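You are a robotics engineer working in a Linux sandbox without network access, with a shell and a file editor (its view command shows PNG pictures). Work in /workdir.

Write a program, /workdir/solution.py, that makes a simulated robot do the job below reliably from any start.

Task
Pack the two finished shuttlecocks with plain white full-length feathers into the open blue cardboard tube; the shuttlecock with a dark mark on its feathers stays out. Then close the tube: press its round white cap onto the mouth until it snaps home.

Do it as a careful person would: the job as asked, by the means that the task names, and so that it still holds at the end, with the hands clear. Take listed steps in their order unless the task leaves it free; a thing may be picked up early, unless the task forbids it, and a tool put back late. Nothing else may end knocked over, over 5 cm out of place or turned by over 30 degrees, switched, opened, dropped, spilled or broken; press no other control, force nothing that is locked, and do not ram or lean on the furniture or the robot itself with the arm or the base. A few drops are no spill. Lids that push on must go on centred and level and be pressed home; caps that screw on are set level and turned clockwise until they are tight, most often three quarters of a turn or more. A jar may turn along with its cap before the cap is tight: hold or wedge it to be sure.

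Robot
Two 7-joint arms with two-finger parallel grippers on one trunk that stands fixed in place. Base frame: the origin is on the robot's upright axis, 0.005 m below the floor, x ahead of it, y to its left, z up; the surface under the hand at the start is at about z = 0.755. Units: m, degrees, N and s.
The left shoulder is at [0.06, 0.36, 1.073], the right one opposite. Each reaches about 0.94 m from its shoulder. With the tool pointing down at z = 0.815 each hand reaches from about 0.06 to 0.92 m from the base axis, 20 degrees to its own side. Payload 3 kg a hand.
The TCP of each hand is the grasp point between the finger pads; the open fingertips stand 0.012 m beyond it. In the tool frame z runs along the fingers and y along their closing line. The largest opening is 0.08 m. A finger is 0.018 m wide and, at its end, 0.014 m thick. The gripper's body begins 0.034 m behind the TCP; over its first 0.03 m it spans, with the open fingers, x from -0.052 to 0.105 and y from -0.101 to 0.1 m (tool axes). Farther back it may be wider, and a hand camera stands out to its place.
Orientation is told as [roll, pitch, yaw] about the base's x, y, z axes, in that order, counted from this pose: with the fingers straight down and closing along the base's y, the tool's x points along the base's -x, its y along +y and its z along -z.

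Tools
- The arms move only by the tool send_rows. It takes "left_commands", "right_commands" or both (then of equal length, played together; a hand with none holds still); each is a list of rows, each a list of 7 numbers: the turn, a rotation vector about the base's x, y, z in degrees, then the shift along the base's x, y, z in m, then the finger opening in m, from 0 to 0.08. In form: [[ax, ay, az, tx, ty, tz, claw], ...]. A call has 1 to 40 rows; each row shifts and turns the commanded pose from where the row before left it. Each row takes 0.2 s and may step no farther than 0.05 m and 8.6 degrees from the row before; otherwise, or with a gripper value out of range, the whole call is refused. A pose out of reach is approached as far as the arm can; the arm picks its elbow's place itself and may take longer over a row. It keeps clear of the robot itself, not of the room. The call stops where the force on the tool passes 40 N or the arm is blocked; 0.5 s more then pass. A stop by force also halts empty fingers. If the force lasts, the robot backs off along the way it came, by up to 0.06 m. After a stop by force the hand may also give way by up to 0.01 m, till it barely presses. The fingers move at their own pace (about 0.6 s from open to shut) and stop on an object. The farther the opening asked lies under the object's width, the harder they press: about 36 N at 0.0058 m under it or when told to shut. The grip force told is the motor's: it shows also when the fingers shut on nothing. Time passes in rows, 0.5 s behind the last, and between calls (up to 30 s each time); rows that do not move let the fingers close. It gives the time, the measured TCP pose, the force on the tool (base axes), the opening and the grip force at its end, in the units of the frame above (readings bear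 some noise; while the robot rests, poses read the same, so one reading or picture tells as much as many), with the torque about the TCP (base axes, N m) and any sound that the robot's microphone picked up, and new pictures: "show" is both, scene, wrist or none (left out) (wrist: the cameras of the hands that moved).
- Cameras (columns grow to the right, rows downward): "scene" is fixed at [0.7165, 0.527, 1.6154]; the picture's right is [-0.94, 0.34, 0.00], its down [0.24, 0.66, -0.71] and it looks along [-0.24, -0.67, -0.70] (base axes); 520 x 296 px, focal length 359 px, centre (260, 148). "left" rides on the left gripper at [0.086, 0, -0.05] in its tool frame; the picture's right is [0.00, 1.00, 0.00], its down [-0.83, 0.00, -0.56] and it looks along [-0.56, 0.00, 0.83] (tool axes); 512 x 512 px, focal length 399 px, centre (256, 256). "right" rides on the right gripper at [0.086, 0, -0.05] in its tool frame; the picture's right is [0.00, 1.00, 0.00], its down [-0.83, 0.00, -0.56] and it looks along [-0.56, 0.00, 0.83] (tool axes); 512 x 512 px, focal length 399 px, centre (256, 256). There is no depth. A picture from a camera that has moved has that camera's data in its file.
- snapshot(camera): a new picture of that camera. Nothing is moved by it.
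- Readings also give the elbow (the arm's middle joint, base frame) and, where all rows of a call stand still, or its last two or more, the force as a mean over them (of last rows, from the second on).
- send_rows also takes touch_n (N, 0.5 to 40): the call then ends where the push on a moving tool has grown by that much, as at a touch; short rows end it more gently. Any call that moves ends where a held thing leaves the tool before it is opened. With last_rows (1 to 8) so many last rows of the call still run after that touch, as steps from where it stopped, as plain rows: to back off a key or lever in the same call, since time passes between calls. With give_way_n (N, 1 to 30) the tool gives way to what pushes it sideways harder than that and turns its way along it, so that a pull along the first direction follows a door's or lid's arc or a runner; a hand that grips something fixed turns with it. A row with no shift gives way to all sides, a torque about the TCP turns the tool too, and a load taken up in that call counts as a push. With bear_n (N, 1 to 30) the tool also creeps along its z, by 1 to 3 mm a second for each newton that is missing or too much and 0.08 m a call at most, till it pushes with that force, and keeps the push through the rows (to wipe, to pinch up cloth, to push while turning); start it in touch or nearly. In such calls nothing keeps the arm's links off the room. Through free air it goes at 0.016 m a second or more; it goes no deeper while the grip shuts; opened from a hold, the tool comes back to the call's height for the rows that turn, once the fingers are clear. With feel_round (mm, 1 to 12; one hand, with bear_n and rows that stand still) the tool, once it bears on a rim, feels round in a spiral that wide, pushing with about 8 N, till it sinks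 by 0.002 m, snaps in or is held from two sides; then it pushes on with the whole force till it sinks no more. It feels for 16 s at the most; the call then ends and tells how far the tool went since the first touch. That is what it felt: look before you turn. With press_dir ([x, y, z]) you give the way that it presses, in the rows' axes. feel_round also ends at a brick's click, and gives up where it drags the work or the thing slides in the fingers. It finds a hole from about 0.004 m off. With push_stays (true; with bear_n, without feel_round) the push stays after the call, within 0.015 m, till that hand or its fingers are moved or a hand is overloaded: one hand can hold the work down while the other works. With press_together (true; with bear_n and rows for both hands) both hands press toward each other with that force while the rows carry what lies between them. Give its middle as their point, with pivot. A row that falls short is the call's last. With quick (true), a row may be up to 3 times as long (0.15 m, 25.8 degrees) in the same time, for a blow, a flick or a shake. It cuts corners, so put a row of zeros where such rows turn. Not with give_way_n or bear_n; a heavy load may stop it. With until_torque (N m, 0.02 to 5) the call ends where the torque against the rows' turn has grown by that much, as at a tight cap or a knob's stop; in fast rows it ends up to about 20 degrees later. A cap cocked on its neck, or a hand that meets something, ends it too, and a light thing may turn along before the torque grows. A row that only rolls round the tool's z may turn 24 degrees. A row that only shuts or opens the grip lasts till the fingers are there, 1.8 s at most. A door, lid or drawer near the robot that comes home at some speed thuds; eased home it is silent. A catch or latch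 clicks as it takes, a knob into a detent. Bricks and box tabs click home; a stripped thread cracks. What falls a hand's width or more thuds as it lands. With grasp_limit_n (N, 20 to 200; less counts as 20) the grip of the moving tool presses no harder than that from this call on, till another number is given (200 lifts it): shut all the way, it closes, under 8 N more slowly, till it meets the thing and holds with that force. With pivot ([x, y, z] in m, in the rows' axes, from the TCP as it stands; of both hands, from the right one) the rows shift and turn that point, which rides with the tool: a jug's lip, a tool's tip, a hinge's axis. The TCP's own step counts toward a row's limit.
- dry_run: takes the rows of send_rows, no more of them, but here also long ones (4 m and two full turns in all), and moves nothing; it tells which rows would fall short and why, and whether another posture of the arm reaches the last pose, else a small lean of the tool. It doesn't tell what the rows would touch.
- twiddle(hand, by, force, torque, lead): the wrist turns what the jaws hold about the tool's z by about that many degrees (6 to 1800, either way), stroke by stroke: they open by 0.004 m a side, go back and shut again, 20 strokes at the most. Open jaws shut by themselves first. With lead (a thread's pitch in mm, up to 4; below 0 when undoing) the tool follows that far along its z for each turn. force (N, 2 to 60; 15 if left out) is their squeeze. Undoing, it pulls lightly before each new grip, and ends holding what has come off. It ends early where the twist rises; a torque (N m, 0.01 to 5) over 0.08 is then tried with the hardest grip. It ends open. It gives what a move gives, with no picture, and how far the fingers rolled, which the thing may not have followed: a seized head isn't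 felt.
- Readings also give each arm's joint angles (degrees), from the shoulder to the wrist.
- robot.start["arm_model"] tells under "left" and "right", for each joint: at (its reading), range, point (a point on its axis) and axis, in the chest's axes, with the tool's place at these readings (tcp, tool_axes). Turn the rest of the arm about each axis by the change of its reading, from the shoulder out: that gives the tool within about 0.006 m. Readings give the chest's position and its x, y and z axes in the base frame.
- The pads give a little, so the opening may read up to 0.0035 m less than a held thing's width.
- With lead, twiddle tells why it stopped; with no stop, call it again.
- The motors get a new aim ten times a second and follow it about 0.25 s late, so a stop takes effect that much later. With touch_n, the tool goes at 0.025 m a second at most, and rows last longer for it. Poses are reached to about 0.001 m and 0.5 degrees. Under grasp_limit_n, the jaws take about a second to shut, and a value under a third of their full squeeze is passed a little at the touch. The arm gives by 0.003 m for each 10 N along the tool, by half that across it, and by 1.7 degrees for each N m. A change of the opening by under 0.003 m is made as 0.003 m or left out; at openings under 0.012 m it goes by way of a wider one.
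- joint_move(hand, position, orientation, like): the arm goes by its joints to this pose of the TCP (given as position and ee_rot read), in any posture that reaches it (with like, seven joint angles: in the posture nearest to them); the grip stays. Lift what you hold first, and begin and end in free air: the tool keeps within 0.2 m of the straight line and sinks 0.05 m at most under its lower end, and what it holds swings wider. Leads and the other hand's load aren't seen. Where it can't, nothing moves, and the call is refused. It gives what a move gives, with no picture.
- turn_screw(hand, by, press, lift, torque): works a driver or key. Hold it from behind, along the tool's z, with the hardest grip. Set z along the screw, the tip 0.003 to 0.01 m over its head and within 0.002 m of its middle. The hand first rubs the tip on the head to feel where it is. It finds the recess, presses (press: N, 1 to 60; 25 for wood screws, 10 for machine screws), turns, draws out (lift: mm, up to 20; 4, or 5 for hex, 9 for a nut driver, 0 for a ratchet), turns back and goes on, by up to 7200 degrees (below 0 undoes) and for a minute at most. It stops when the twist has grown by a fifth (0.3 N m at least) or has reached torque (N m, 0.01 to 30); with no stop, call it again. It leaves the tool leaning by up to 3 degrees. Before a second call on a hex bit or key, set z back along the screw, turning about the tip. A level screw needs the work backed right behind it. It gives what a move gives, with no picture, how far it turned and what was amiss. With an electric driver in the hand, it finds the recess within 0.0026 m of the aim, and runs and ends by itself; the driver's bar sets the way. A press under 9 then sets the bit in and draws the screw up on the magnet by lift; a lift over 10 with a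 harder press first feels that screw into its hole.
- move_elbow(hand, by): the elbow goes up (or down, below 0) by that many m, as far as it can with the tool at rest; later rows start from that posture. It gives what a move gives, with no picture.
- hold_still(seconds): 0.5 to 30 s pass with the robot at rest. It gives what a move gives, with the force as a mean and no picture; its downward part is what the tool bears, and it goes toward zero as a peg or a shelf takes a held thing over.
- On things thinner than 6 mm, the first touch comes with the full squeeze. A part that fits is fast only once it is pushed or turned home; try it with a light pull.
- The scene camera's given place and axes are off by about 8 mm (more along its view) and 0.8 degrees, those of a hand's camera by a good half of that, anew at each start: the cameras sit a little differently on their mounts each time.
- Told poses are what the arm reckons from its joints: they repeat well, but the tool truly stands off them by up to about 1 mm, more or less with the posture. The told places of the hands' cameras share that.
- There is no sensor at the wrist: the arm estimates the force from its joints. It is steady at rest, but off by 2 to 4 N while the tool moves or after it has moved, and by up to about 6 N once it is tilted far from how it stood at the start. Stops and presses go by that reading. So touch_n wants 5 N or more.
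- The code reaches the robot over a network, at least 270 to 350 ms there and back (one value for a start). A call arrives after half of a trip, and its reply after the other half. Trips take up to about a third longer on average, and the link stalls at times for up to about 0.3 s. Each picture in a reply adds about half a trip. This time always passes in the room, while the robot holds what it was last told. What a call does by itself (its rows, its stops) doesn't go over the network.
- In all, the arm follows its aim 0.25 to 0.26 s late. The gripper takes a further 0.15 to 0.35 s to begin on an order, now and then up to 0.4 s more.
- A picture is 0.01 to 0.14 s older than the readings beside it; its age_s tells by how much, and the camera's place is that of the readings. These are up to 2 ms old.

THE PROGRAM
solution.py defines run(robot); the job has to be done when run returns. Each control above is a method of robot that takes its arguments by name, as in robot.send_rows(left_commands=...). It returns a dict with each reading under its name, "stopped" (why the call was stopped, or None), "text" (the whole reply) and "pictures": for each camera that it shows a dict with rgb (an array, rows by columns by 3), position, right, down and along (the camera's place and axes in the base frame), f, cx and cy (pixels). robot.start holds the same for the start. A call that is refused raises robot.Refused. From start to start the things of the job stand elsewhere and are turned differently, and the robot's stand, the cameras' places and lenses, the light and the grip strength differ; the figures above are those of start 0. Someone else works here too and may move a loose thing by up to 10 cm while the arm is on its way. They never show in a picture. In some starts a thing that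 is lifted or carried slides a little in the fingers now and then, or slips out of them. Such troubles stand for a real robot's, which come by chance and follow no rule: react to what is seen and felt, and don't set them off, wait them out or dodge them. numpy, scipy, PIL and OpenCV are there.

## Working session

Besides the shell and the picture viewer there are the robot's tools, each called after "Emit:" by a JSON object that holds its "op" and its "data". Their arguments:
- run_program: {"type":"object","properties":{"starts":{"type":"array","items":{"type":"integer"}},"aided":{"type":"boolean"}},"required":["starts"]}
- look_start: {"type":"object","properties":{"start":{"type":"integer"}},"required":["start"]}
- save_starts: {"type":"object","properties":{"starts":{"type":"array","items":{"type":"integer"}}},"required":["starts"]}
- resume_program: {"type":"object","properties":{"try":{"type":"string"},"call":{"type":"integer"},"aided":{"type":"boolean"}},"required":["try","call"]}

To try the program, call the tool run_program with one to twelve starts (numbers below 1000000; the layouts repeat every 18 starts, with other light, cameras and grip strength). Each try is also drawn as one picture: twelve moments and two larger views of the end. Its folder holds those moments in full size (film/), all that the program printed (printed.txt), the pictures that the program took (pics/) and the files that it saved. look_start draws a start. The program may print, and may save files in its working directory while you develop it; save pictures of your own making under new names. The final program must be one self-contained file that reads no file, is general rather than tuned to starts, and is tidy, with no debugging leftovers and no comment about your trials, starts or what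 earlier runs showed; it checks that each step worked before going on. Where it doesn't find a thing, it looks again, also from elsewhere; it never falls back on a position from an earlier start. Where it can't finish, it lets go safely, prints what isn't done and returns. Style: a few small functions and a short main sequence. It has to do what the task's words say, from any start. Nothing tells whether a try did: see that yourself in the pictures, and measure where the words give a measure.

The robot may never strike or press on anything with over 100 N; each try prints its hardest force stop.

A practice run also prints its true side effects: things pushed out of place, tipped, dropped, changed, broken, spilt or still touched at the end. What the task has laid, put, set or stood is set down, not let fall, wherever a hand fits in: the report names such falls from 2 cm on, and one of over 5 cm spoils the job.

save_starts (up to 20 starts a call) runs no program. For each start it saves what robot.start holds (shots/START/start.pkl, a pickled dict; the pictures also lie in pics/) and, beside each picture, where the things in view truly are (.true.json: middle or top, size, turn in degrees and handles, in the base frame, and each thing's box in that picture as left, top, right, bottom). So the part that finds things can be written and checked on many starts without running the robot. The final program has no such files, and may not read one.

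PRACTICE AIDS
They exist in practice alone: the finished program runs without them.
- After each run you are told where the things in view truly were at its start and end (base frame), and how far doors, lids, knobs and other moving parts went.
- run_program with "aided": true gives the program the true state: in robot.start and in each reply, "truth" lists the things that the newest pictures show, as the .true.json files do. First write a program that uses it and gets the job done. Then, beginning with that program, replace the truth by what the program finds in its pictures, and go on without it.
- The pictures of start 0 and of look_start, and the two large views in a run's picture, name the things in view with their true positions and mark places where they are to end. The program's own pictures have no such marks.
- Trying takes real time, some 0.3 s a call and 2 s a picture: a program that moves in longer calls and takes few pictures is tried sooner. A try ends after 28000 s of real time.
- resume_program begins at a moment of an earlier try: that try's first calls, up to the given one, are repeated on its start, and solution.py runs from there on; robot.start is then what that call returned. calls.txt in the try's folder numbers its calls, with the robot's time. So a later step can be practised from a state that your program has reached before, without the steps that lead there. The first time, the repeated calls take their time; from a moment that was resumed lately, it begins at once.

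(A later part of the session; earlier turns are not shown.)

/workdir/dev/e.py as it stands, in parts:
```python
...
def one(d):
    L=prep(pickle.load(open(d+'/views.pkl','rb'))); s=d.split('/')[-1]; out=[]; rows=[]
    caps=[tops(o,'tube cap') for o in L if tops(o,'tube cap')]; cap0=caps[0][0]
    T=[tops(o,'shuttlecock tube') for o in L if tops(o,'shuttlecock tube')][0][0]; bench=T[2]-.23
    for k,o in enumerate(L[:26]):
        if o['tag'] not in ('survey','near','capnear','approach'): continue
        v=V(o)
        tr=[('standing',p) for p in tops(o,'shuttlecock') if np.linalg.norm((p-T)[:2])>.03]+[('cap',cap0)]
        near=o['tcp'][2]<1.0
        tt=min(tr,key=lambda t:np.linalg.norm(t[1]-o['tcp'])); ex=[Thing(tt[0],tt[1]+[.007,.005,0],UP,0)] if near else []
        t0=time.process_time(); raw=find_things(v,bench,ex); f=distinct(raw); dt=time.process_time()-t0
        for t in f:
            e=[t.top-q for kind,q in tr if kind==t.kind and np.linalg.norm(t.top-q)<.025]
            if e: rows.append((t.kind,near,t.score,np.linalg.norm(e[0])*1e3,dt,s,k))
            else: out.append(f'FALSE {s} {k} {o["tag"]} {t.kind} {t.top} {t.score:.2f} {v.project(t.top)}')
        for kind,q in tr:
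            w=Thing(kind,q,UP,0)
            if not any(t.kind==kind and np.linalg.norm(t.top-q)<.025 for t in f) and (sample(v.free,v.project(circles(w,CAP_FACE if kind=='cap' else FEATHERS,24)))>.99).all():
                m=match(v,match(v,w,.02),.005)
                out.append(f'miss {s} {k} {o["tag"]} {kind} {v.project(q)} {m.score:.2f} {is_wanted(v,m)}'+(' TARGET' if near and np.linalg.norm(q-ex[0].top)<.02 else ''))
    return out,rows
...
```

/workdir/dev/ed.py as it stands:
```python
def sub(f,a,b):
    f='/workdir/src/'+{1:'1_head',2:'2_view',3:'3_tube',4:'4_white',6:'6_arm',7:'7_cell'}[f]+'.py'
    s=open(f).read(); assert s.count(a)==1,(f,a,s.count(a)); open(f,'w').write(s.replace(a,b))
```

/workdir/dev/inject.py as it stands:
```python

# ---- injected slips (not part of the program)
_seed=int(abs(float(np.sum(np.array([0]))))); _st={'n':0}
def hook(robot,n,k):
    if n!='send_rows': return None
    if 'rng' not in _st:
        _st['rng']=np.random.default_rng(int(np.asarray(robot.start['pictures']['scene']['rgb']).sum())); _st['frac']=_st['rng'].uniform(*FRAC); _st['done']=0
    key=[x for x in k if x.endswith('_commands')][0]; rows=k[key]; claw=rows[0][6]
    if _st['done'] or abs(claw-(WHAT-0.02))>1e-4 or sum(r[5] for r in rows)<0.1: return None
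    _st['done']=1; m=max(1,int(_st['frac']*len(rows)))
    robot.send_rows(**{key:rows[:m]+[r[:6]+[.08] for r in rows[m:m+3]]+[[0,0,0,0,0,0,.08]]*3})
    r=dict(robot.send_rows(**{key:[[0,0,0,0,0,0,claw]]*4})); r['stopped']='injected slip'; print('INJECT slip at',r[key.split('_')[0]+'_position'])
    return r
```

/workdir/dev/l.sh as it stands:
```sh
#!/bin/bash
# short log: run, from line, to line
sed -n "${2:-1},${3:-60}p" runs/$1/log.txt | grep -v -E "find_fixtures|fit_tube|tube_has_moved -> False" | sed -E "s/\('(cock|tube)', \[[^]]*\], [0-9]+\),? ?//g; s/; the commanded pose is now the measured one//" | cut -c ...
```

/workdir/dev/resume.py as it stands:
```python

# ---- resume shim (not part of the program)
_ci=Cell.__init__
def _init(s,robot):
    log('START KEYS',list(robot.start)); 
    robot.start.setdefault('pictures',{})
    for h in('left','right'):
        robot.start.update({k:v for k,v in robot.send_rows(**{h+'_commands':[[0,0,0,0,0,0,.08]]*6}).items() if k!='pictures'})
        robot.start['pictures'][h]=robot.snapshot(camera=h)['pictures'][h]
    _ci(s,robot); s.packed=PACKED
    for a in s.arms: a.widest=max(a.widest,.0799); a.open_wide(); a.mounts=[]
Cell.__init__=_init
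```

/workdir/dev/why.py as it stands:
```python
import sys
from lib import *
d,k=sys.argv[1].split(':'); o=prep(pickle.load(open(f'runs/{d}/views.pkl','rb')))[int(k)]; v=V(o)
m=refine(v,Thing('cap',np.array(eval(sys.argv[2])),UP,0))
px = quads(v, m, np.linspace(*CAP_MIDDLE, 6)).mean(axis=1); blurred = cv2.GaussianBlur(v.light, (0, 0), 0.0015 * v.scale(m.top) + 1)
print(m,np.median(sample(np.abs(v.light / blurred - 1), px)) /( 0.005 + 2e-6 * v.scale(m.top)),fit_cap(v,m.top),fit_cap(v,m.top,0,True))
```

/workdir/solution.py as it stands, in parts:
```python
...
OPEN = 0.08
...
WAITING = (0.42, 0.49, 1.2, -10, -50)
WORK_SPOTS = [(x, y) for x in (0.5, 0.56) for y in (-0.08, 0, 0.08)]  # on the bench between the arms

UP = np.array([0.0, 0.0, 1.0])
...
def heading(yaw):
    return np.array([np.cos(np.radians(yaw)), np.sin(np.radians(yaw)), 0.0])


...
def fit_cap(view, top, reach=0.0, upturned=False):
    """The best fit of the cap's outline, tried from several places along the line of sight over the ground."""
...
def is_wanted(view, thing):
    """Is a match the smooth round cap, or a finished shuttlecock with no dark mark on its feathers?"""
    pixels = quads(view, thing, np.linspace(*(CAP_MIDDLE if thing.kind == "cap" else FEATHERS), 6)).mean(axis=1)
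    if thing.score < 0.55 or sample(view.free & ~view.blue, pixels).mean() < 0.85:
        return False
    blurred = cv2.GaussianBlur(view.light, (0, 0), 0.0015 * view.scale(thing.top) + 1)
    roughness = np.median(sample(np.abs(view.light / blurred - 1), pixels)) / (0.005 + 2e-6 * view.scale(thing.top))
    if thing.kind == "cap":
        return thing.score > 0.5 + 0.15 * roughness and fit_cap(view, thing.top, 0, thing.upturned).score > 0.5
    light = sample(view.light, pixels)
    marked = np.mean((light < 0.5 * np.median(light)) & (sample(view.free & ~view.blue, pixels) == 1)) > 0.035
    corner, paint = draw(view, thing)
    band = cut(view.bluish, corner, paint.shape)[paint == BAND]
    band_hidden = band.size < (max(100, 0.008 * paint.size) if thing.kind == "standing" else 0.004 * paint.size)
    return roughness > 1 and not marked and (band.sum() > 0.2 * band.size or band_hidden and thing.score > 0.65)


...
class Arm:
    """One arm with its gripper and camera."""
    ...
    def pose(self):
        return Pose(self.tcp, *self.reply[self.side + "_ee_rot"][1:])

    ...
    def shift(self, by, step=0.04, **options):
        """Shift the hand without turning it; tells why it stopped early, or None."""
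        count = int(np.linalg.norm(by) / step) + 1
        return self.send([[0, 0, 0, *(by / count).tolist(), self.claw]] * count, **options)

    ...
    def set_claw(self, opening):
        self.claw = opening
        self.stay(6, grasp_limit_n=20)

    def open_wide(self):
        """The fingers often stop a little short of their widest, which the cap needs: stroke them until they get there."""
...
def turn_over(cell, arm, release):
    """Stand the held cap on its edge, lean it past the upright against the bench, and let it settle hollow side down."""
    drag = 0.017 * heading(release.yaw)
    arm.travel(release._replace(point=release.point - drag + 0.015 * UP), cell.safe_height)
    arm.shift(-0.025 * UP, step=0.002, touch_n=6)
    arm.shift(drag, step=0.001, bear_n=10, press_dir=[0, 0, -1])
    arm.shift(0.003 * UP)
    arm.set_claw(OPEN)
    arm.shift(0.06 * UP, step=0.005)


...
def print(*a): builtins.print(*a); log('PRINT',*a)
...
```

View /workdir/dev/m.png

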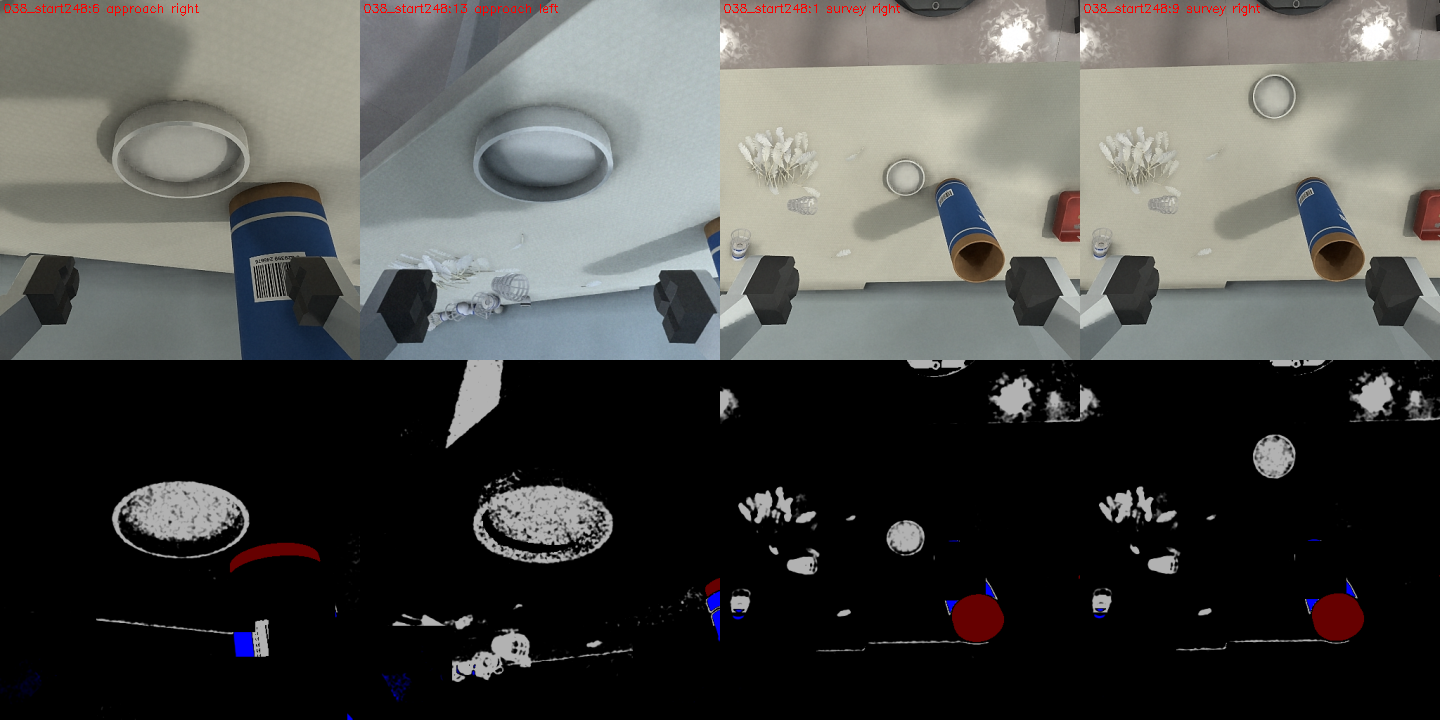

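```bash
cd /workdir && cat > dev/x_flip.py <<'E'

def run(robot):
    np.set_printoptions(precision=1,suppress=True)
    robot.start['pictures']={h:robot.snapshot(camera=h)['pictures'][h] for h in('left','right')}
    L,R=Arm(robot,'left'),Arm(robot,'right'); R.claw=0.0594; R.widest=.0799
    def shot(n):
        r=robot.snapshot(camera='right')
        print(n,R.tcp*1e3,R.reply['right_ee_rot'],R.width,R.reply['right_wrist_force'],[(t['centre'],t['tilt']) for t in r['truth'] if t['name']=='tube cap'])
    arm=R
    shot('gripped')
    back = heading(arm.pose.yaw)
    arm.shift(-0.025 * UP, step=0.002, touch_n=6); shot('touch')
    print(arm.shift(0.017 * back, step=0.001, bear_n=10, press_dir=[0, 0, -1])); shot('drag1')
    arm.shift(0.003*UP); shot('unload')
    print(arm.shift(0.005 * back, step=0.0005, bear_n=16, press_dir=[0, 0, -1])); shot('drag2')
    arm.shift(0.004*UP); shot('unload')
    arm.open_wide(); shot('open')
    arm.shift(0.025 * UP, step=0.005); shot('back1')
E
cat src/*.py dev/x_flip.py > solution.py
```

```text
(no output)
```

Emit:
{"op": "resume_program", "data": {"try": "038_start248", "call": 102, "aided": true}}

```text
start 248: the program ran to its end; ended at 222 s after 17 calls; force stops 0; side effects: none; picture: runs/039_start248/film.png
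truly, at the start (base frame, m): shuttlecock middle [0.676, 0.133, 0.783], turned 141.0 degrees; shuttlecock tube middle [0.685, -0.02, 0.855], turned -164.0 degrees; shuttlecock middle [0.5, 0.101, 0.783], turned -84.0 degrees
truly, at the end (base frame, m): shuttlecock tube middle [0.685, -0.02, 0.855], turned -164.0 degrees; tube cap middle [0.514, -0.068, 0.747], turned 21.0 degrees; feather middle [0.845, -0.276, 0.743], turned 114.0 degrees; spoilt feather middle [0.695, 0.302, 0.747], turned -88.0 degrees; spoilt feather middle [0.719, 0.299, 0.747], turned -85.0 degrees; waste tray middle [0.728, 0.288, 0.758], turned -88.0 degrees; spoilt feather middle [0.736, 0.295, 0.747], turned -88.0 degrees; spoilt feather middle [0.76, 0.292, 0.747], turned -85.0 degrees
gripped [491.4 -94.7 793.7] [0.0, 64.9, 59.9] 0.078 [-0.4, -0.4, -0.9] [([0.488, -0.102, 0.791], 90)]
touch [490.8 -94.6 782.7] [0.1, 65.0, 59.9] 0.078 [-0.2, 0.7, -1.8] [([0.487, -0.101, 0.78], 90)]
None
drag1 [500.5 -80.7 781.5] [-0.5, 65.4, 59.3] 0.0778 [-0.8, -1.3, 9.4] [([0.496, -0.089, 0.78], 69)]
unload [499.5 -80.6 781.6] [-0.4, 65.0, 59.4] 0.0778 [0.1, -0.1, -0.4] [([0.495, -0.088, 0.78], 70)]
None
drag2 [503.4 -73.8 778. ] [-1.0, 65.2, 58.9] 0.0777 [1.7, 2.8, 13.9] [([0.499, -0.082, 0.778], 58)]
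unload [503.2 -74.6 778.1] [0.1, 64.8, 60.0] 0.0777 [0.0, 2.8, 3.9] [([0.499, -0.082, 0.778], 58)]
open [503.1 -74.6 778.1] [0.2, 64.9, 60.1] 0.08 [-1.3, 0.5, -1.0] [([0.514, -0.068, 0.747], 0)]
back1 [501.7 -76.  801. ] [0.2, 64.9, 60.1] 0.08 [-0.4, -0.6, -2.0] [([0.514, -0.068, 0.747], 0)]
```

```bash
cd /workdir/dev && python3 - <<'E'
from ed import sub
sub(1,'for x in (0.5, 0.56) for y in (-0.08, 0, 0.08)]','for x in (0.56, 0.62) for y in (-0.1, -0.03, 0.03, 0.1)]')
sub(7,'drag = 0.017 *','drag = 0.021 *')
sub(7,'''    arm.shift(0.003 * UP)
    arm.set_claw(OPEN)
''','''    arm.shift(0.0035 * UP)
    arm.open_wide()
''')
sub(4,'return thing.score > 0.5 + 0.15 * roughness and fit_cap(view, thing.top, 0, thing.upturned).score > 0.5','return thing.score + 0.5 * fit_cap(view, thing.top, 0, thing.upturned).score - 0.15 * roughness > 0.85')
E
cd ..; (cat src/*.py dev/trace.py dev/resume.py; echo "PACKED=2") > solution.py
```

```text
(no output)
```

Emit:
{"op": "resume_program", "data": {"try": "024_start248", "call": 68, "aided": true}}

```text
start 248: the program ran to its end; ended at 386 s after 115 calls; force stops 0; side effects: none; picture: runs/040_start248/film.png
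truly, at the start (base frame, m): shuttlecock middle [0.676, 0.133, 0.783], turned 141.0 degrees; shuttlecock tube middle [0.685, -0.02, 0.855], turned -164.0 degrees; shuttlecock middle [0.5, 0.101, 0.783], turned -84.0 degrees
truly, at the end (base frame, m): shuttlecock tube middle [0.686, -0.019, 0.855], turned -164.0 degrees
Setback: a thing is no longer where it was seen
Setback: the cap lay hollow side up and had to be turned over
Done: the plain shuttlecocks are in the tube and the cap has snapped home.
```

Emit:
{"op": "resume_program", "data": {"try": "025_start245", "call": 68, "aided": true}}

```text
start 245: the program ran to its end; ended at 327 s after 85 calls; force stops 0; side effects: none; picture: runs/041_start245/film.png
truly, at the start (base frame, m): shuttlecock middle [0.575, 0.201, 0.797], turned -56.0 degrees; shuttlecock tube middle [0.792, 0.061, 0.87], turned -125.0 degrees; shuttlecock middle [0.446, 0.012, 0.797], turned 171.0 degrees
truly, at the end (base frame, m): shuttlecock tube middle [0.792, 0.06, 0.87], turned -125.0 degrees; feather middle [0.531, -0.429, 0.773], turned 171.0 degrees; feather middle [0.504, -0.416, 0.765], turned -127.0 degrees; feather middle [0.526, -0.463, 0.766], turned -145.0 degrees; feather middle [0.555, -0.431, 0.774], turned -180.0 degrees
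Setback: the cap lay hollow side up and had to be turned over
Done: the plain shuttlecocks are in the tube and the cap has snapped home.
```

```bash
cd /workdir && dev/l.sh 040_start248 1 24 | grep -v -E "survey (left|right)|seating|dry_run|see_tube" | cut -c1-150; time python3 dev/e.py 'runs/019_*' 'runs/015_*' 'runs/016_*' 'runs/017_*' | grep -v "^miss.*survey" | tail -30; (cat src/*.py dev/trace.py dev/inject.py; echo "WHAT=0.065; FRAC=(0.15,0.75)") > solution.py
```

```text
START KEYS ['stopped', 'text', 't', 'left_position', 'left_ee_rot', 'left_wrist_force', 'left_mean force', 'left_ft_torque', 'left_width', 'left_grasp
LOOK 2 inspect_tube right P([654.5, -33.4, 1091.6],-15,28) 0.08 [(' cap', [0.644, -0.121, 0.747], 180)]
   find_things -> [<cap [644.9, -122.2, 753.8] ax[0.0, 0.0] 0.73>]
   find_things -> [<cap [643.4, -119.2, 753.8] ax[0.0, 0.0] 0.80>]
   survey -> [<cap [643.4, -119.2, 753.8] ax[0.0, 0.0] 0.80>]
   plan -> [right, P([643.4, -119.2, 753.8],-25,22), P([560.0, 30.0, 779.5],65,100)]
LOOK 3 approach left P([419.9, 490.5, 1199.7],-10,-50) 0.08 [(' cap', [0.644, -0.121, 0.747], 180)]
LOOK 4 approach right P([609.8, -133.8, 831.0],-25,22) 0.08 [(' cap', [0.644, -0.121, 0.747], 180)]
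   find_things -> []
PRINT Setback: a thing is no longer where it was seen
LOOK 7 inspect_tube left P([664.9, -8.9, 1076.0],-15,-31) 0.08 [(' cap', [0.644, -0.121, 0.747], 180)]
miss 019_start198 3 approach standing [126.47 337.29] 0.62 False
miss 019_start198 3 approach cap [112.79 334.86] 0.56 False
FALSE 019_start199 3 approach cap [ 0.84 -0.28  0.77] 0.57 [187.75 400.56]
miss 019_start199 3 approach standing [191.34 400.79] 0.71 True
miss 019_start200 3 approach standing [ 78.2  279.84] 0.61 True
miss 019_start202 3 approach standing [117.49 313.58] 0.64 False
miss 019_start202 10 approach standing [397.31 364.48] 0.50 False
FALSE 019_start203 10 approach standing [ 0.78 -0.2   0.84] 0.72 [178.16 406.31]
FALSE 019_start204 3 approach cap [0.74 0.04 0.77] 0.61 [231.94 326.05]
miss 019_start204 3 approach standing [234.41 331.12] 0.74 False
miss 019_start206 3 approach standing [412.91 348.1 ] 0.63 False
miss 019_start206 3 approach standing [375.31 371.87] 0.57 False
FALSE 019_start206 10 approach cap [0.68 0.25 0.77] 0.68 [372.61 370.77]
miss 019_start206 10 approach standing [374.49 371.  ] 0.54 False
miss 019_start207 4 approach standing [244.02 368.14] 0.28 False
miss 019_start209 4 approach cap [148.89 327.95] 0.59 True
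FALSE 019_start214 3 approach cap [0.83 0.03 0.76] 0.66 [262.44 352.62]
miss 019_start214 3 approach standing [266.58 352.45] 0.62 False
miss 019_start214 3 approach standing [461.63 349.52] 0.54 False
FALSE 019_start214 10 approach cap [0.82 0.02 0.76] 0.70 [263.83 349.94]
miss 019_start214 10 approach standing [268.13 351.84] 0.62 False
miss 015_start9 4 near standing [241.54 339.68] 0.34 False
cap False 146 score [0.67 0.84 0.93] err [ 3.22 10.9  21.02] t 1.4564668691712328
cap True 51 score [0.65 0.72 0.96] err [1.12 2.7  4.94] t 1.0218037256862742
standing False 145 score [0.65 0.74 0.86] err [2.73 7.2  9.85] t 1.5904563322689658
standing True 82 score [0.58 0.89 1.02] err [1.01 2.37 6.16] t 0.6411679600975623
real	2m57.751s
user	5m49.095s
sys	0m1.153s
```

Emit:
{"op": "run_program", "data": {"starts": [222,228,220,251,252,253,254,255,256,257,258,259], "aided": true}}

```text
start 222: the program ran to its end; ended at 290 s after 128 calls; force stops 0; side effects: none; picture: runs/042_start222/film.png
truly, at the start (base frame, m): shuttlecock middle [0.699, 0.107, 0.798], turned -1.0 degrees; shuttlecock tube middle [0.796, -0.057, 0.871], turned -74.0 degrees; shuttlecock middle [0.512, -0.083, 0.798], turned 140.0 degrees
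truly, at the end (base frame, m): shuttlecock tube middle [0.797, -0.057, 0.871], turned -74.0 degrees
INJECT slip at [0.5833, -0.0756, 1.0861]
Setback: injected slip
Done: the plain shuttlecocks are in the tube and the cap has snapped home.

start 228: the program ran to its end; ended at 671 s after 269 calls; force stops 1, the hardest at 45 N; side effects: none; picture: runs/042_start228/film.png
truly, at the start (base frame, m): shuttlecock middle [0.648, 0.025, 0.789], turned 66.0 degrees; shuttlecock tube middle [0.71, -0.107, 0.862], turned -30.0 degrees; shuttlecock middle [0.573, -0.08, 0.789], turned 63.0 degrees; feather middle [0.56, -0.316, 0.749], turned -61.0 degrees; feather middle [0.559, -0.425, 0.755], turned 115.0 degrees; feather middle [0.557, -0.434, 0.756], turned 114.0 degrees; feather middle [0.534, -0.414, 0.749], turned 171.0 degrees; feather middle [0.563, -0.433, 0.752], turned 169.0 degrees; feather middle [0.533, -0.456, 0.759], turned 147.0 degrees; feather middle [0.543, -0.475, 0.764], turned 150.0 degrees; feather middle [0.559, -0.466, 0.761], turned -161.0 degrees; feather middle [0.53, -0.429, 0.749], turned 160.0 degrees; feather middle [0.561, -0.448, 0.754], turned 135.0 degrees; feather middle [0.552, -0.454, 0.758], turned 172.0 degrees
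truly, at the end (base frame, m): shuttlecock middle [0.694, 0.006, 0.768], turned 58.0 degrees; shuttlecock tube middle [0.71, -0.107, 0.862], turned -30.0 degrees; shuttlecock middle [0.652, -0.051, 0.768], turned -17.0 degrees
INJECT slip at [0.6752, -0.1011, 1.0761]
Setback: injected slip
Setback: stopped in row 6 (right hand): the force on the tool passed its limit at 45 N (the readings are from after the stop); the commanded pose is now the measured one
Setback: neither hand can take the next thing to the tube
Setback: neither hand can take the next thing to the tube
Setback: neither hand can take the next thing to the tube
Setback: neither hand can take the next thing to the tube
Setback: neither hand can take the next thing to the tube
Setback: neither hand can take the next thing to the tube
Setback: neither hand can take the next thing to the tube
Setback: neither hand can take the next thing to the tube
Not done: 0 of 2 shuttlecocks are packed and the tube is not closed.

start 220: the program ran to its end; ended at 343 s after 160 calls; force stops 0; side effects: none; picture: runs/042_start220/film.png
truly, at the start (base frame, m): shuttlecock middle [0.598, 0.12, 0.789], turned 12.0 degrees; shuttlecock tube middle [0.644, -0.099, 0.861], turned 175.0 degrees; shuttlecock middle [0.517, 0.024, 0.789], turned -101.0 degrees
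truly, at the end (base frame, m): shuttlecock tube middle [0.644, -0.099, 0.861], turned 175.0 degrees
INJECT slip at [0.5921, -0.0496, 1.0756]
Setback: injected slip
Setback: neither hand can take the next thing to the tube
Done: the plain shuttlecocks are in the tube and the cap has snapped home.

start 251: the program ran to its end; ended at 224 s after 112 calls; force stops 0; side effects: none; picture: runs/042_start251/film.png
truly, at the start (base frame, m): shuttlecock middle [0.527, -0.014, 0.8], turned -154.0 degrees; shuttlecock tube middle [0.731, -0.256, 0.872], turned 157.0 degrees; shuttlecock middle [0.64, 0.005, 0.8], turned -137.0 degrees
truly, at the end (base frame, m): shuttlecock tube middle [0.732, -0.256, 0.872], turned 157.0 degrees; feather middle [0.541, -0.522, 0.775], turned 170.0 degrees; feather middle [0.543, -0.505, 0.775], turned 152.0 degrees; feather middle [0.514, -0.509, 0.768], turned -128.0 degrees; tube cap middle [0.732, -0.256, 0.983], turned -96.0 degrees; feather middle [0.532, -0.485, 0.769], turned 148.0 degrees; feather middle [0.566, -0.524, 0.776], turned 179.0 degrees; feather middle [0.559, -0.495, 0.772], turned -160.0 degrees; feather middle [0.545, -0.532, 0.77], turned 121.0 degrees; feather middle [0.521, -0.508, 0.76], turned -173.0 degrees; feather middle [0.519, -0.488, 0.759], turned -179.0 degrees; feather middle [0.526, -0.519, 0.761], turned -175.0 degrees
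INJECT slip at [0.5281, -0.0137, 1.0158]
Setback: injected slip
Done: the plain shuttlecocks are in the tube and the cap has snapped home.

start 252: the program ran to its end; ended at 725 s after 303 calls; force stops 0; side effects: none; picture: runs/042_start252/film.png
truly, at the start (base frame, m): shuttlecock middle [0.488, 0.162, 0.794], turned -38.0 degrees; shuttlecock tube middle [0.775, -0.131, 0.867], turned 76.0 degrees; shuttlecock middle [0.567, -0.033, 0.794], turned -56.0 degrees
truly, at the end (base frame, m): shuttlecock tube middle [0.775, -0.131, 0.867], turned 76.0 degrees; shuttlecock middle [0.657, -0.129, 0.773], turned 22.0 degrees
INJECT slip at [0.7063, -0.098, 1.0822]
Setback: injected slip
Setback: neither hand can take the next thing to the tube
Setback: neither hand can take the next thing to the tube
Setback: neither hand can take the next thing to the tube
Setback: neither hand can take the next thing to the tube
Setback: neither hand can take the next thing to the tube
Setback: neither hand can take the next thing to the tube
Setback: neither hand can take the next thing to the tube
Setback: neither hand can take the next thing to the tube
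Setback: neither hand can take the next thing to the tube
Not done: 1 of 2 shuttlecocks are packed and the tube is not closed.

start 253: the program ran to its end; ended at 764 s after 303 calls; force stops 0; side effects: none; picture: runs/042_start253/film.png
truly, at the start (base frame, m): shuttlecock middle [0.463, 0.105, 0.784], turned 24.0 degrees; shuttlecock tube middle [0.857, -0.013, 0.857], turned -84.0 degrees; shuttlecock middle [0.772, -0.146, 0.784], turned 131.0 degrees
truly, at the end (base frame, m): shuttlecock middle [0.695, 0.039, 0.763], turned 53.0 degrees; shuttlecock tube middle [0.857, -0.013, 0.857], turned -84.0 degrees
INJECT slip at [0.6791, 0.0416, 1.0714]
Setback: injected slip
Setback: neither hand can take the next thing to the tube
Setback: neither hand can take the next thing to the tube
Setback: neither hand can take the next thing to the tube
Setback: neither hand can take the next thing to the tube
Setback: neither hand can take the next thing to the tube
Setback: neither hand can take the next thing to the tube
Setback: neither hand can take the next thing to the tube
Setback: neither hand can take the next thing to the tube
Setback: neither hand can take the next thing to the tube
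Not done: 1 of 2 shuttlecocks are packed and the tube is not closed.

start 254: the program ran to its end; ended at 221 s after 107 calls; force stops 0; side effects: none; picture: runs/042_start254/film.png
truly, at the start (base frame, m): shuttlecock middle [0.43, 0.256, 0.802], turned 131.0 degrees; shuttlecock tube middle [0.578, 0.183, 0.875], turned -19.0 degrees; shuttlecock middle [0.448, 0.06, 0.802], turned 173.0 degrees; tube cap middle [0.516, -0.045, 0.767], turned -86.0 degrees; feather middle [0.582, -0.179, 0.762], turned -50.0 degrees
truly, at the end (base frame, m): shuttlecock tube middle [0.579, 0.183, 0.875], turned -19.0 degrees; tube cap middle [0.579, 0.183, 0.986], turned -67.0 degrees
INJECT slip at [0.4248, 0.254, 0.9872]
Setback: injected slip
Done: the plain shuttlecocks are in the tube and the cap has snapped home.

start 255: the program ran to its end; ended at 725 s after 305 calls; force stops 0; side effects: none; picture: runs/042_start255/film.png
truly, at the start (base frame, m): shuttlecock middle [0.483, 0.223, 0.787], turned -126.0 degrees; shuttlecock tube middle [0.657, -0.078, 0.86], turned -131.0 degrees; shuttlecock middle [0.496, 0.063, 0.787], turned -26.0 degrees
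truly, at the end (base frame, m): shuttlecock tube middle [0.657, -0.078, 0.86], turned -131.0 degrees; shuttlecock middle [0.549, 0.024, 0.766], turned 1.0 degrees
INJECT slip at [0.4966, 0.0621, 1.0724]
Setback: injected slip
Setback: neither hand can take the next thing to the tube
Setback: neither hand can take the next thing to the tube
Setback: neither hand can take the next thing to the tube
Setback: neither hand can take the next thing to the tube
Setback: neither hand can take the next thing to the tube
Setback: neither hand can take the next thing to the tube
Setback: neither hand can take the next thing to the tube
Setback: neither hand can take the next thing to the tube
Setback: neither hand can take the next thing to the tube
Not done: 1 of 2 shuttlecocks are packed and the tube is not closed.

start 256: the program ran to its end; ended at 952 s after 381 calls; force stops 0; side effects: none; picture: runs/042_start256/film.png
truly, at the start (base frame, m): shuttlecock middle [0.598, 0.12, 0.785], turned 12.0 degrees; shuttlecock tube middle [0.644, -0.099, 0.858], turned 175.0 degrees; shuttlecock middle [0.517, 0.024, 0.785], turned -101.0 degrees
truly, at the end (base frame, m): shuttlecock middle [0.59, 0.039, 0.764], turned -86.0 degrees; shuttlecock tube middle [0.644, -0.099, 0.858], turned 175.0 degrees; shuttlecock middle [0.547, 0.082, 0.764], turned -114.0 degrees
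INJECT slip at [0.5177, 0.0239, 1.0365]
Setback: injected slip
Setback: neither hand can take the next thing to the tube
Setback: the right hand fell short
Setback: the right hand fell short
Setback: the right hand fell short
Setback: the right hand fell short
Setback: the right hand fell short
Setback: the right hand fell short
Setback: the right hand fell short
Setback: the right hand fell short
Not done: 0 of 2 shuttlecocks are packed and the tube is not closed.

start 257: the program ran to its end; ended at 732 s after 303 calls; force stops 0; side effects: none; picture: runs/042_start257/film.png
truly, at the start (base frame, m): shuttlecock middle [0.53, 0.206, 0.798], turned -69.0 degrees; shuttlecock tube middle [0.754, -0.218, 0.87], turned 20.0 degrees; shuttlecock middle [0.455, -0.095, 0.798], turned -147.0 degrees
truly, at the end (base frame, m): shuttlecock tube middle [0.754, -0.218, 0.87], turned 20.0 degrees; shuttlecock middle [0.677, -0.127, 0.777], turned -136.0 degrees; feather middle [0.521, -0.53, 0.774], turned 169.0 degrees; feather middle [0.523, -0.513, 0.773], turned 151.0 degrees; feather middle [0.494, -0.516, 0.766], turned -129.0 degrees; feather middle [0.512, -0.493, 0.767], turned 147.0 degrees; feather middle [0.545, -0.532, 0.774], turned 178.0 degrees; feather middle [0.539, -0.503, 0.77], turned -160.0 degrees; feather middle [0.524, -0.54, 0.768], turned 120.0 degrees; feather middle [0.499, -0.495, 0.757], turned 180.0 degrees; feather middle [0.501, -0.515, 0.758], turned -174.0 degrees; feather middle [0.547, -0.529, 0.77], turned 145.0 degrees; feather middle [0.531, -0.491, 0.766], turned 172.0 degrees; feather middle [0.558, -0.524, 0.772], turned 166.0 degrees; feather middle [0.505, -0.527, 0.759], turned -176.0 degrees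; feather middle [0.509, -0.467, 0.758], turned 161.0 degrees
INJECT slip at [0.654, -0.1763, 1.0852]
Setback: injected slip
Setback: neither hand can take the next thing to the tube
Setback: neither hand can take the next thing to the tube
Setback: neither hand can take the next thing to the tube
Setback: neither hand can take the next thing to the tube
Setback: neither hand can take the next thing to the tube
Setback: neither hand can take the next thing to the tube
Setback: neither hand can take the next thing to the tube
Setback: neither hand can take the next thing to the tube
Setback: neither hand can take the next thing to the tube
Not done: 1 of 2 shuttlecocks are packed and the tube is not closed.

start 258: the program ran to its end; ended at 337 s after 154 calls; force stops 0; side effects: none; picture: runs/042_start258/film.png
truly, at the start (base frame, m): shuttlecock middle [0.699, 0.107, 0.784], turned -1.0 degrees; shuttlecock tube middle [0.796, -0.057, 0.856], turned -74.0 degrees; shuttlecock middle [0.512, -0.083, 0.784], turned 140.0 degrees
truly, at the end (base frame, m): shuttlecock tube middle [0.797, -0.057, 0.856], turned -73.0 degrees
INJECT slip at [0.725, -0.0629, 1.0704]
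Setback: injected slip
Setback: neither hand can take the next thing to the tube
Done: the plain shuttlecocks are in the tube and the cap has snapped home.

start 259: the program ran to its end; ended at 201 s after 103 calls; force stops 0; side effects: none; picture: runs/042_start259/film.png
truly, at the start (base frame, m): shuttlecock middle [0.436, 0.275, 0.783], turned 155.0 degrees; shuttlecock tube middle [0.622, 0.153, 0.855], turned -113.0 degrees; shuttlecock middle [0.434, 0.036, 0.783], turned 52.0 degrees
truly, at the end (base frame, m): shuttlecock tube middle [0.622, 0.153, 0.855], turned -113.0 degrees
INJECT slip at [0.4377, 0.2754, 1.0344]
Setback: injected slip
Done: the plain shuttlecocks are in the tube and the cap has snapped home.
```

```bash
cd /workdir && for s in 256 228; do n=$(grep -n -m1 -E "fell short|passed its limit" runs/042_start$s/log.txt | cut -d: -f1); dev/l.sh 042_start$s $((n-12)) $((n+8)) | cut -c1-260; echo; done; python3 - <<'E'
import pickle
J=pickle.load(open('/workdir/runs/042_start256/joints.pkl','rb'))
n=0
for j in J:
    if j[1]=='right' and abs(j[5][2])>85 and n<6: print(j[:6]); n+=1
E
grep -h "survey ->" runs/042_start25[2357]/log.txt | awk 'NR%10==0' | cut -c1-200
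```

```text
None dry_run ['every row is in reach']
   plan -> [right, P([563.6, 111.8, 772.3],14,62), P([643.9, -99.2, 987.3],-60,24)]
LOOK 19 approach left P([420.5, 490.2, 1199.0],-10,-50) 0.0799 [(' cap', [0.514, -0.117, 0.75], 0)]
LOOK 20 approach right P([573.2, 132.3, 855.9],15,62) 0.0799 [(' cap', [0.514, -0.117, 0.75], 0)]
   find_things -> [<lying [565.6, 115.7, 773.7] ax[0.45, 0.85] 0.99>]
   approach -> [right, <lying [565.6, 115.7, 773.7] ax[0.45, 0.85] 0.99>, P([563.3, 111.4, 772.3],14,62), P([643.9, -99.2, 987.3],-60,24)]
LOOK 21 carry_to_tube right P([643.8, -98.8, 1073.4],-60,24) 0.0656 [(' cap', [0.514, -0.117, 0.75], 0)]
   carry_to_tube -> P([645.8, -96.8, 1072.3],-60,24)
146.1 send_rows ['right hand out of reach, approached as far as the arm can: row 6 (row 6: joint 6 at its end (1 is at the shoulder); short by 0.013 m and 0.0 degrees)']
PRINT Setback: the right hand fell short
LOOK 22 survey right P([499.7, -130.3, 1219.9],12,0) 0.0799 []
LOOK 23 survey left P([501.1, 131.8, 1220.4],12,0) 0.0799 []
LOOK 24 inspect_tube left P([623.6, -87.2, 1078.8],-15,-38) 0.0799 [(' cap', [0.514, -0.117, 0.75], 0)]
   see_tube -> [<tube [643.6, -99.2, 973.2] ax[-0.01, 0.01] 0.98>, None, True]
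   find_things -> [<lying [565.7, 112.9, 774.5] ax[0.45, 0.85] 1.03>, <lying [604.5, -4.5, 774.5] ax[0.33, -0.91] 0.97>, <cap [514.4, -120.9, 757.2] ax[0.0, 0.0] 0.95>]
   find_things -> [<lying [604.2, -1.0, 774.5] ax[0.25, -0.93] 1.12>, <lying [565.4, 116.2, 774.5] ax[0.44, 0.86] 1.01>, <cap [515.9, -116.4, 757.2] ax[0.0, 0.0] 0.94>]

   find_things -> [<lying [618.6, 11.5, 778.1] ax[0.12, 0.96] 0.98>, <standing [647.4, 24.9, 831.7] ax[0.0, 0.0] 0.82>]
   find_things -> [<lying [618.4, 11.8, 778.1] ax[0.12, 0.96] 0.82>, <standing [648.3, 25.7, 831.7] ax[0.0, 0.0] 0.77>]
   survey -> [<lying [617.9, 12.0, 778.1] ax[0.17, 0.95] 1.11>, <cap [571.4, -179.4, 760.7] ax[0.0, 0.0] 0.96>]
None dry_run ['every row is in reach']
   plan -> [right, P([617.1, 7.3, 776.7],20,80), P([709.3, -106.3, 991.7],-55,21)]
LOOK 16 approach left P([419.1, 489.1, 1199.1],-10,-50) 0.0799 [(' cap', [0.573, -0.178, 0.754], 0)]
LOOK 17 approach right P([622.0, 34.7, 857.7],20,80) 0.0799 [(' cap', [0.573, -0.178, 0.754], 0)]
   find_things -> [<lying [618.2, 10.8, 778.1] ax[0.13, 0.95] 1.00>, <standing [648.1, 24.7, 831.7] ax[0.0, 0.0] 0.77>]
   approach -> [right, <lying [618.2, 10.8, 778.1] ax[0.13, 0.95] 1.00>, P([617.4, 6.0, 776.7],20,80), P([709.3, -106.3, 991.7],-55,21)]
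125.8 send_rows ['stopped in row 6 (right hand): the force on the tool passed its limit at 45 N (the readings are from after the stop)']
PRINT Setback: stopped in row 6 (right hand): the force on the tool passed its limit at 45 N (the readings are from after the stop)
LOOK 18 survey right P([498.7, -128.9, 1217.4],12,-0) 0.0799 []
LOOK 19 survey left P([500.5, 131.6, 1219.9],12,0) 0.0799 []
LOOK 20 inspect_tube left P([688.7, -88.1, 1083.6],-15,-35) 0.0799 [(' cap', [0.573, -0.178, 0.754], 0)]
   see_tube -> [<tube [709.6, -106.2, 976.7] ax[-0.0, 0.0] 0.97>, None, True]
   find_things -> [<lying [673.4, -15.9, 778.0] ax[0.55, 0.79] 1.01>, <cap [570.9, -177.2, 760.7] ax[0.0, 0.0] 0.95>, <lying [731.7, -9.7, 778.0] ax[0.86, -0.44] 0.88>]

   survey -> [<lying [672.4, -166.7, 783.0] ax[0.25, -0.93] 1.11>, <cap [578.6, -145.9, 765.7] ax[0.0, 0.0] 0.96>]
   survey -> [<lying [738.1, 30.4, 773.0] ax[0.94, -0.22] 1.12>, <cap [663.7, -148.9, 755.7] ax[0.0, 0.0] 0.95>]
   survey -> [<lying [582.3, -2.3, 775.5] ax[0.74, -0.62] 1.15>, <cap [516.8, -122.4, 758.2] ax[0.0, 0.0] 0.94>]
   survey -> [<lying [714.7, -109.6, 786.4] ax[0.91, 0.33] 1.15>, <cap [581.6, -259.0, 769.0] ax[0.0, 0.0] 0.96>]
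```

```bash
cd /workdir && python3 dev/why.py 040_start248:4 "[.644,-.12,.754]"; sed -i "s/if o\['tag'\] not in ('survey','near','capnear','approach'): continue/if o['tag'] not in ('survey','near','capnear','approach') or (o['tag']=='approach' and o['tcp'][2]>1.15): continue/" dev/e.py; time python3 dev/e.py 'runs/019_*' 'runs/015_*' 'runs/016_*' 'runs/017_*' | tail -30
```

```text
Thing(kind='cap', top=array([ 0.64, -0.12,  0.75]), axis=array([0., 0., 1.]), score=0.6566922664642334, upturned=np.True_) 0.9864676082165951 Thing(kind='cap', top=array([ 0.64, -0.12,  0.75]), axis=array([0.01, 0.  , 1.  ]), score=np.float64(0.925), upturned=False) Thing(kind='cap', top=array([ 0.64, -0.12,  0.75]), axis=array([-0.01, -0.01,  1.  ]), score=np.float64(0.6), upturned=False)
miss 019_start207 4 approach standing [244.02 368.14] 0.28 False
miss 019_start209 4 approach cap [148.89 327.95] 0.59 True
miss 015_start9 4 near standing [241.54 339.68] 0.34 False
cap False 110 score [0.87 0.9  0.93] err [2.82 7.55 9.89] t 1.4135843891000002
cap True 51 score [0.65 0.72 0.96] err [1.12 2.7  4.94] t 1.09916568645098
standing False 127 score [0.65 0.76 0.87] err [2.71 6.47 9.85] t 1.6211588013385825
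standing True 82 score [0.58 0.89 1.02] err [1.01 2.37 6.16] t 0.6798849615365838
real	2m32.837s
user	4m58.510s
sys	0m1.191s
```

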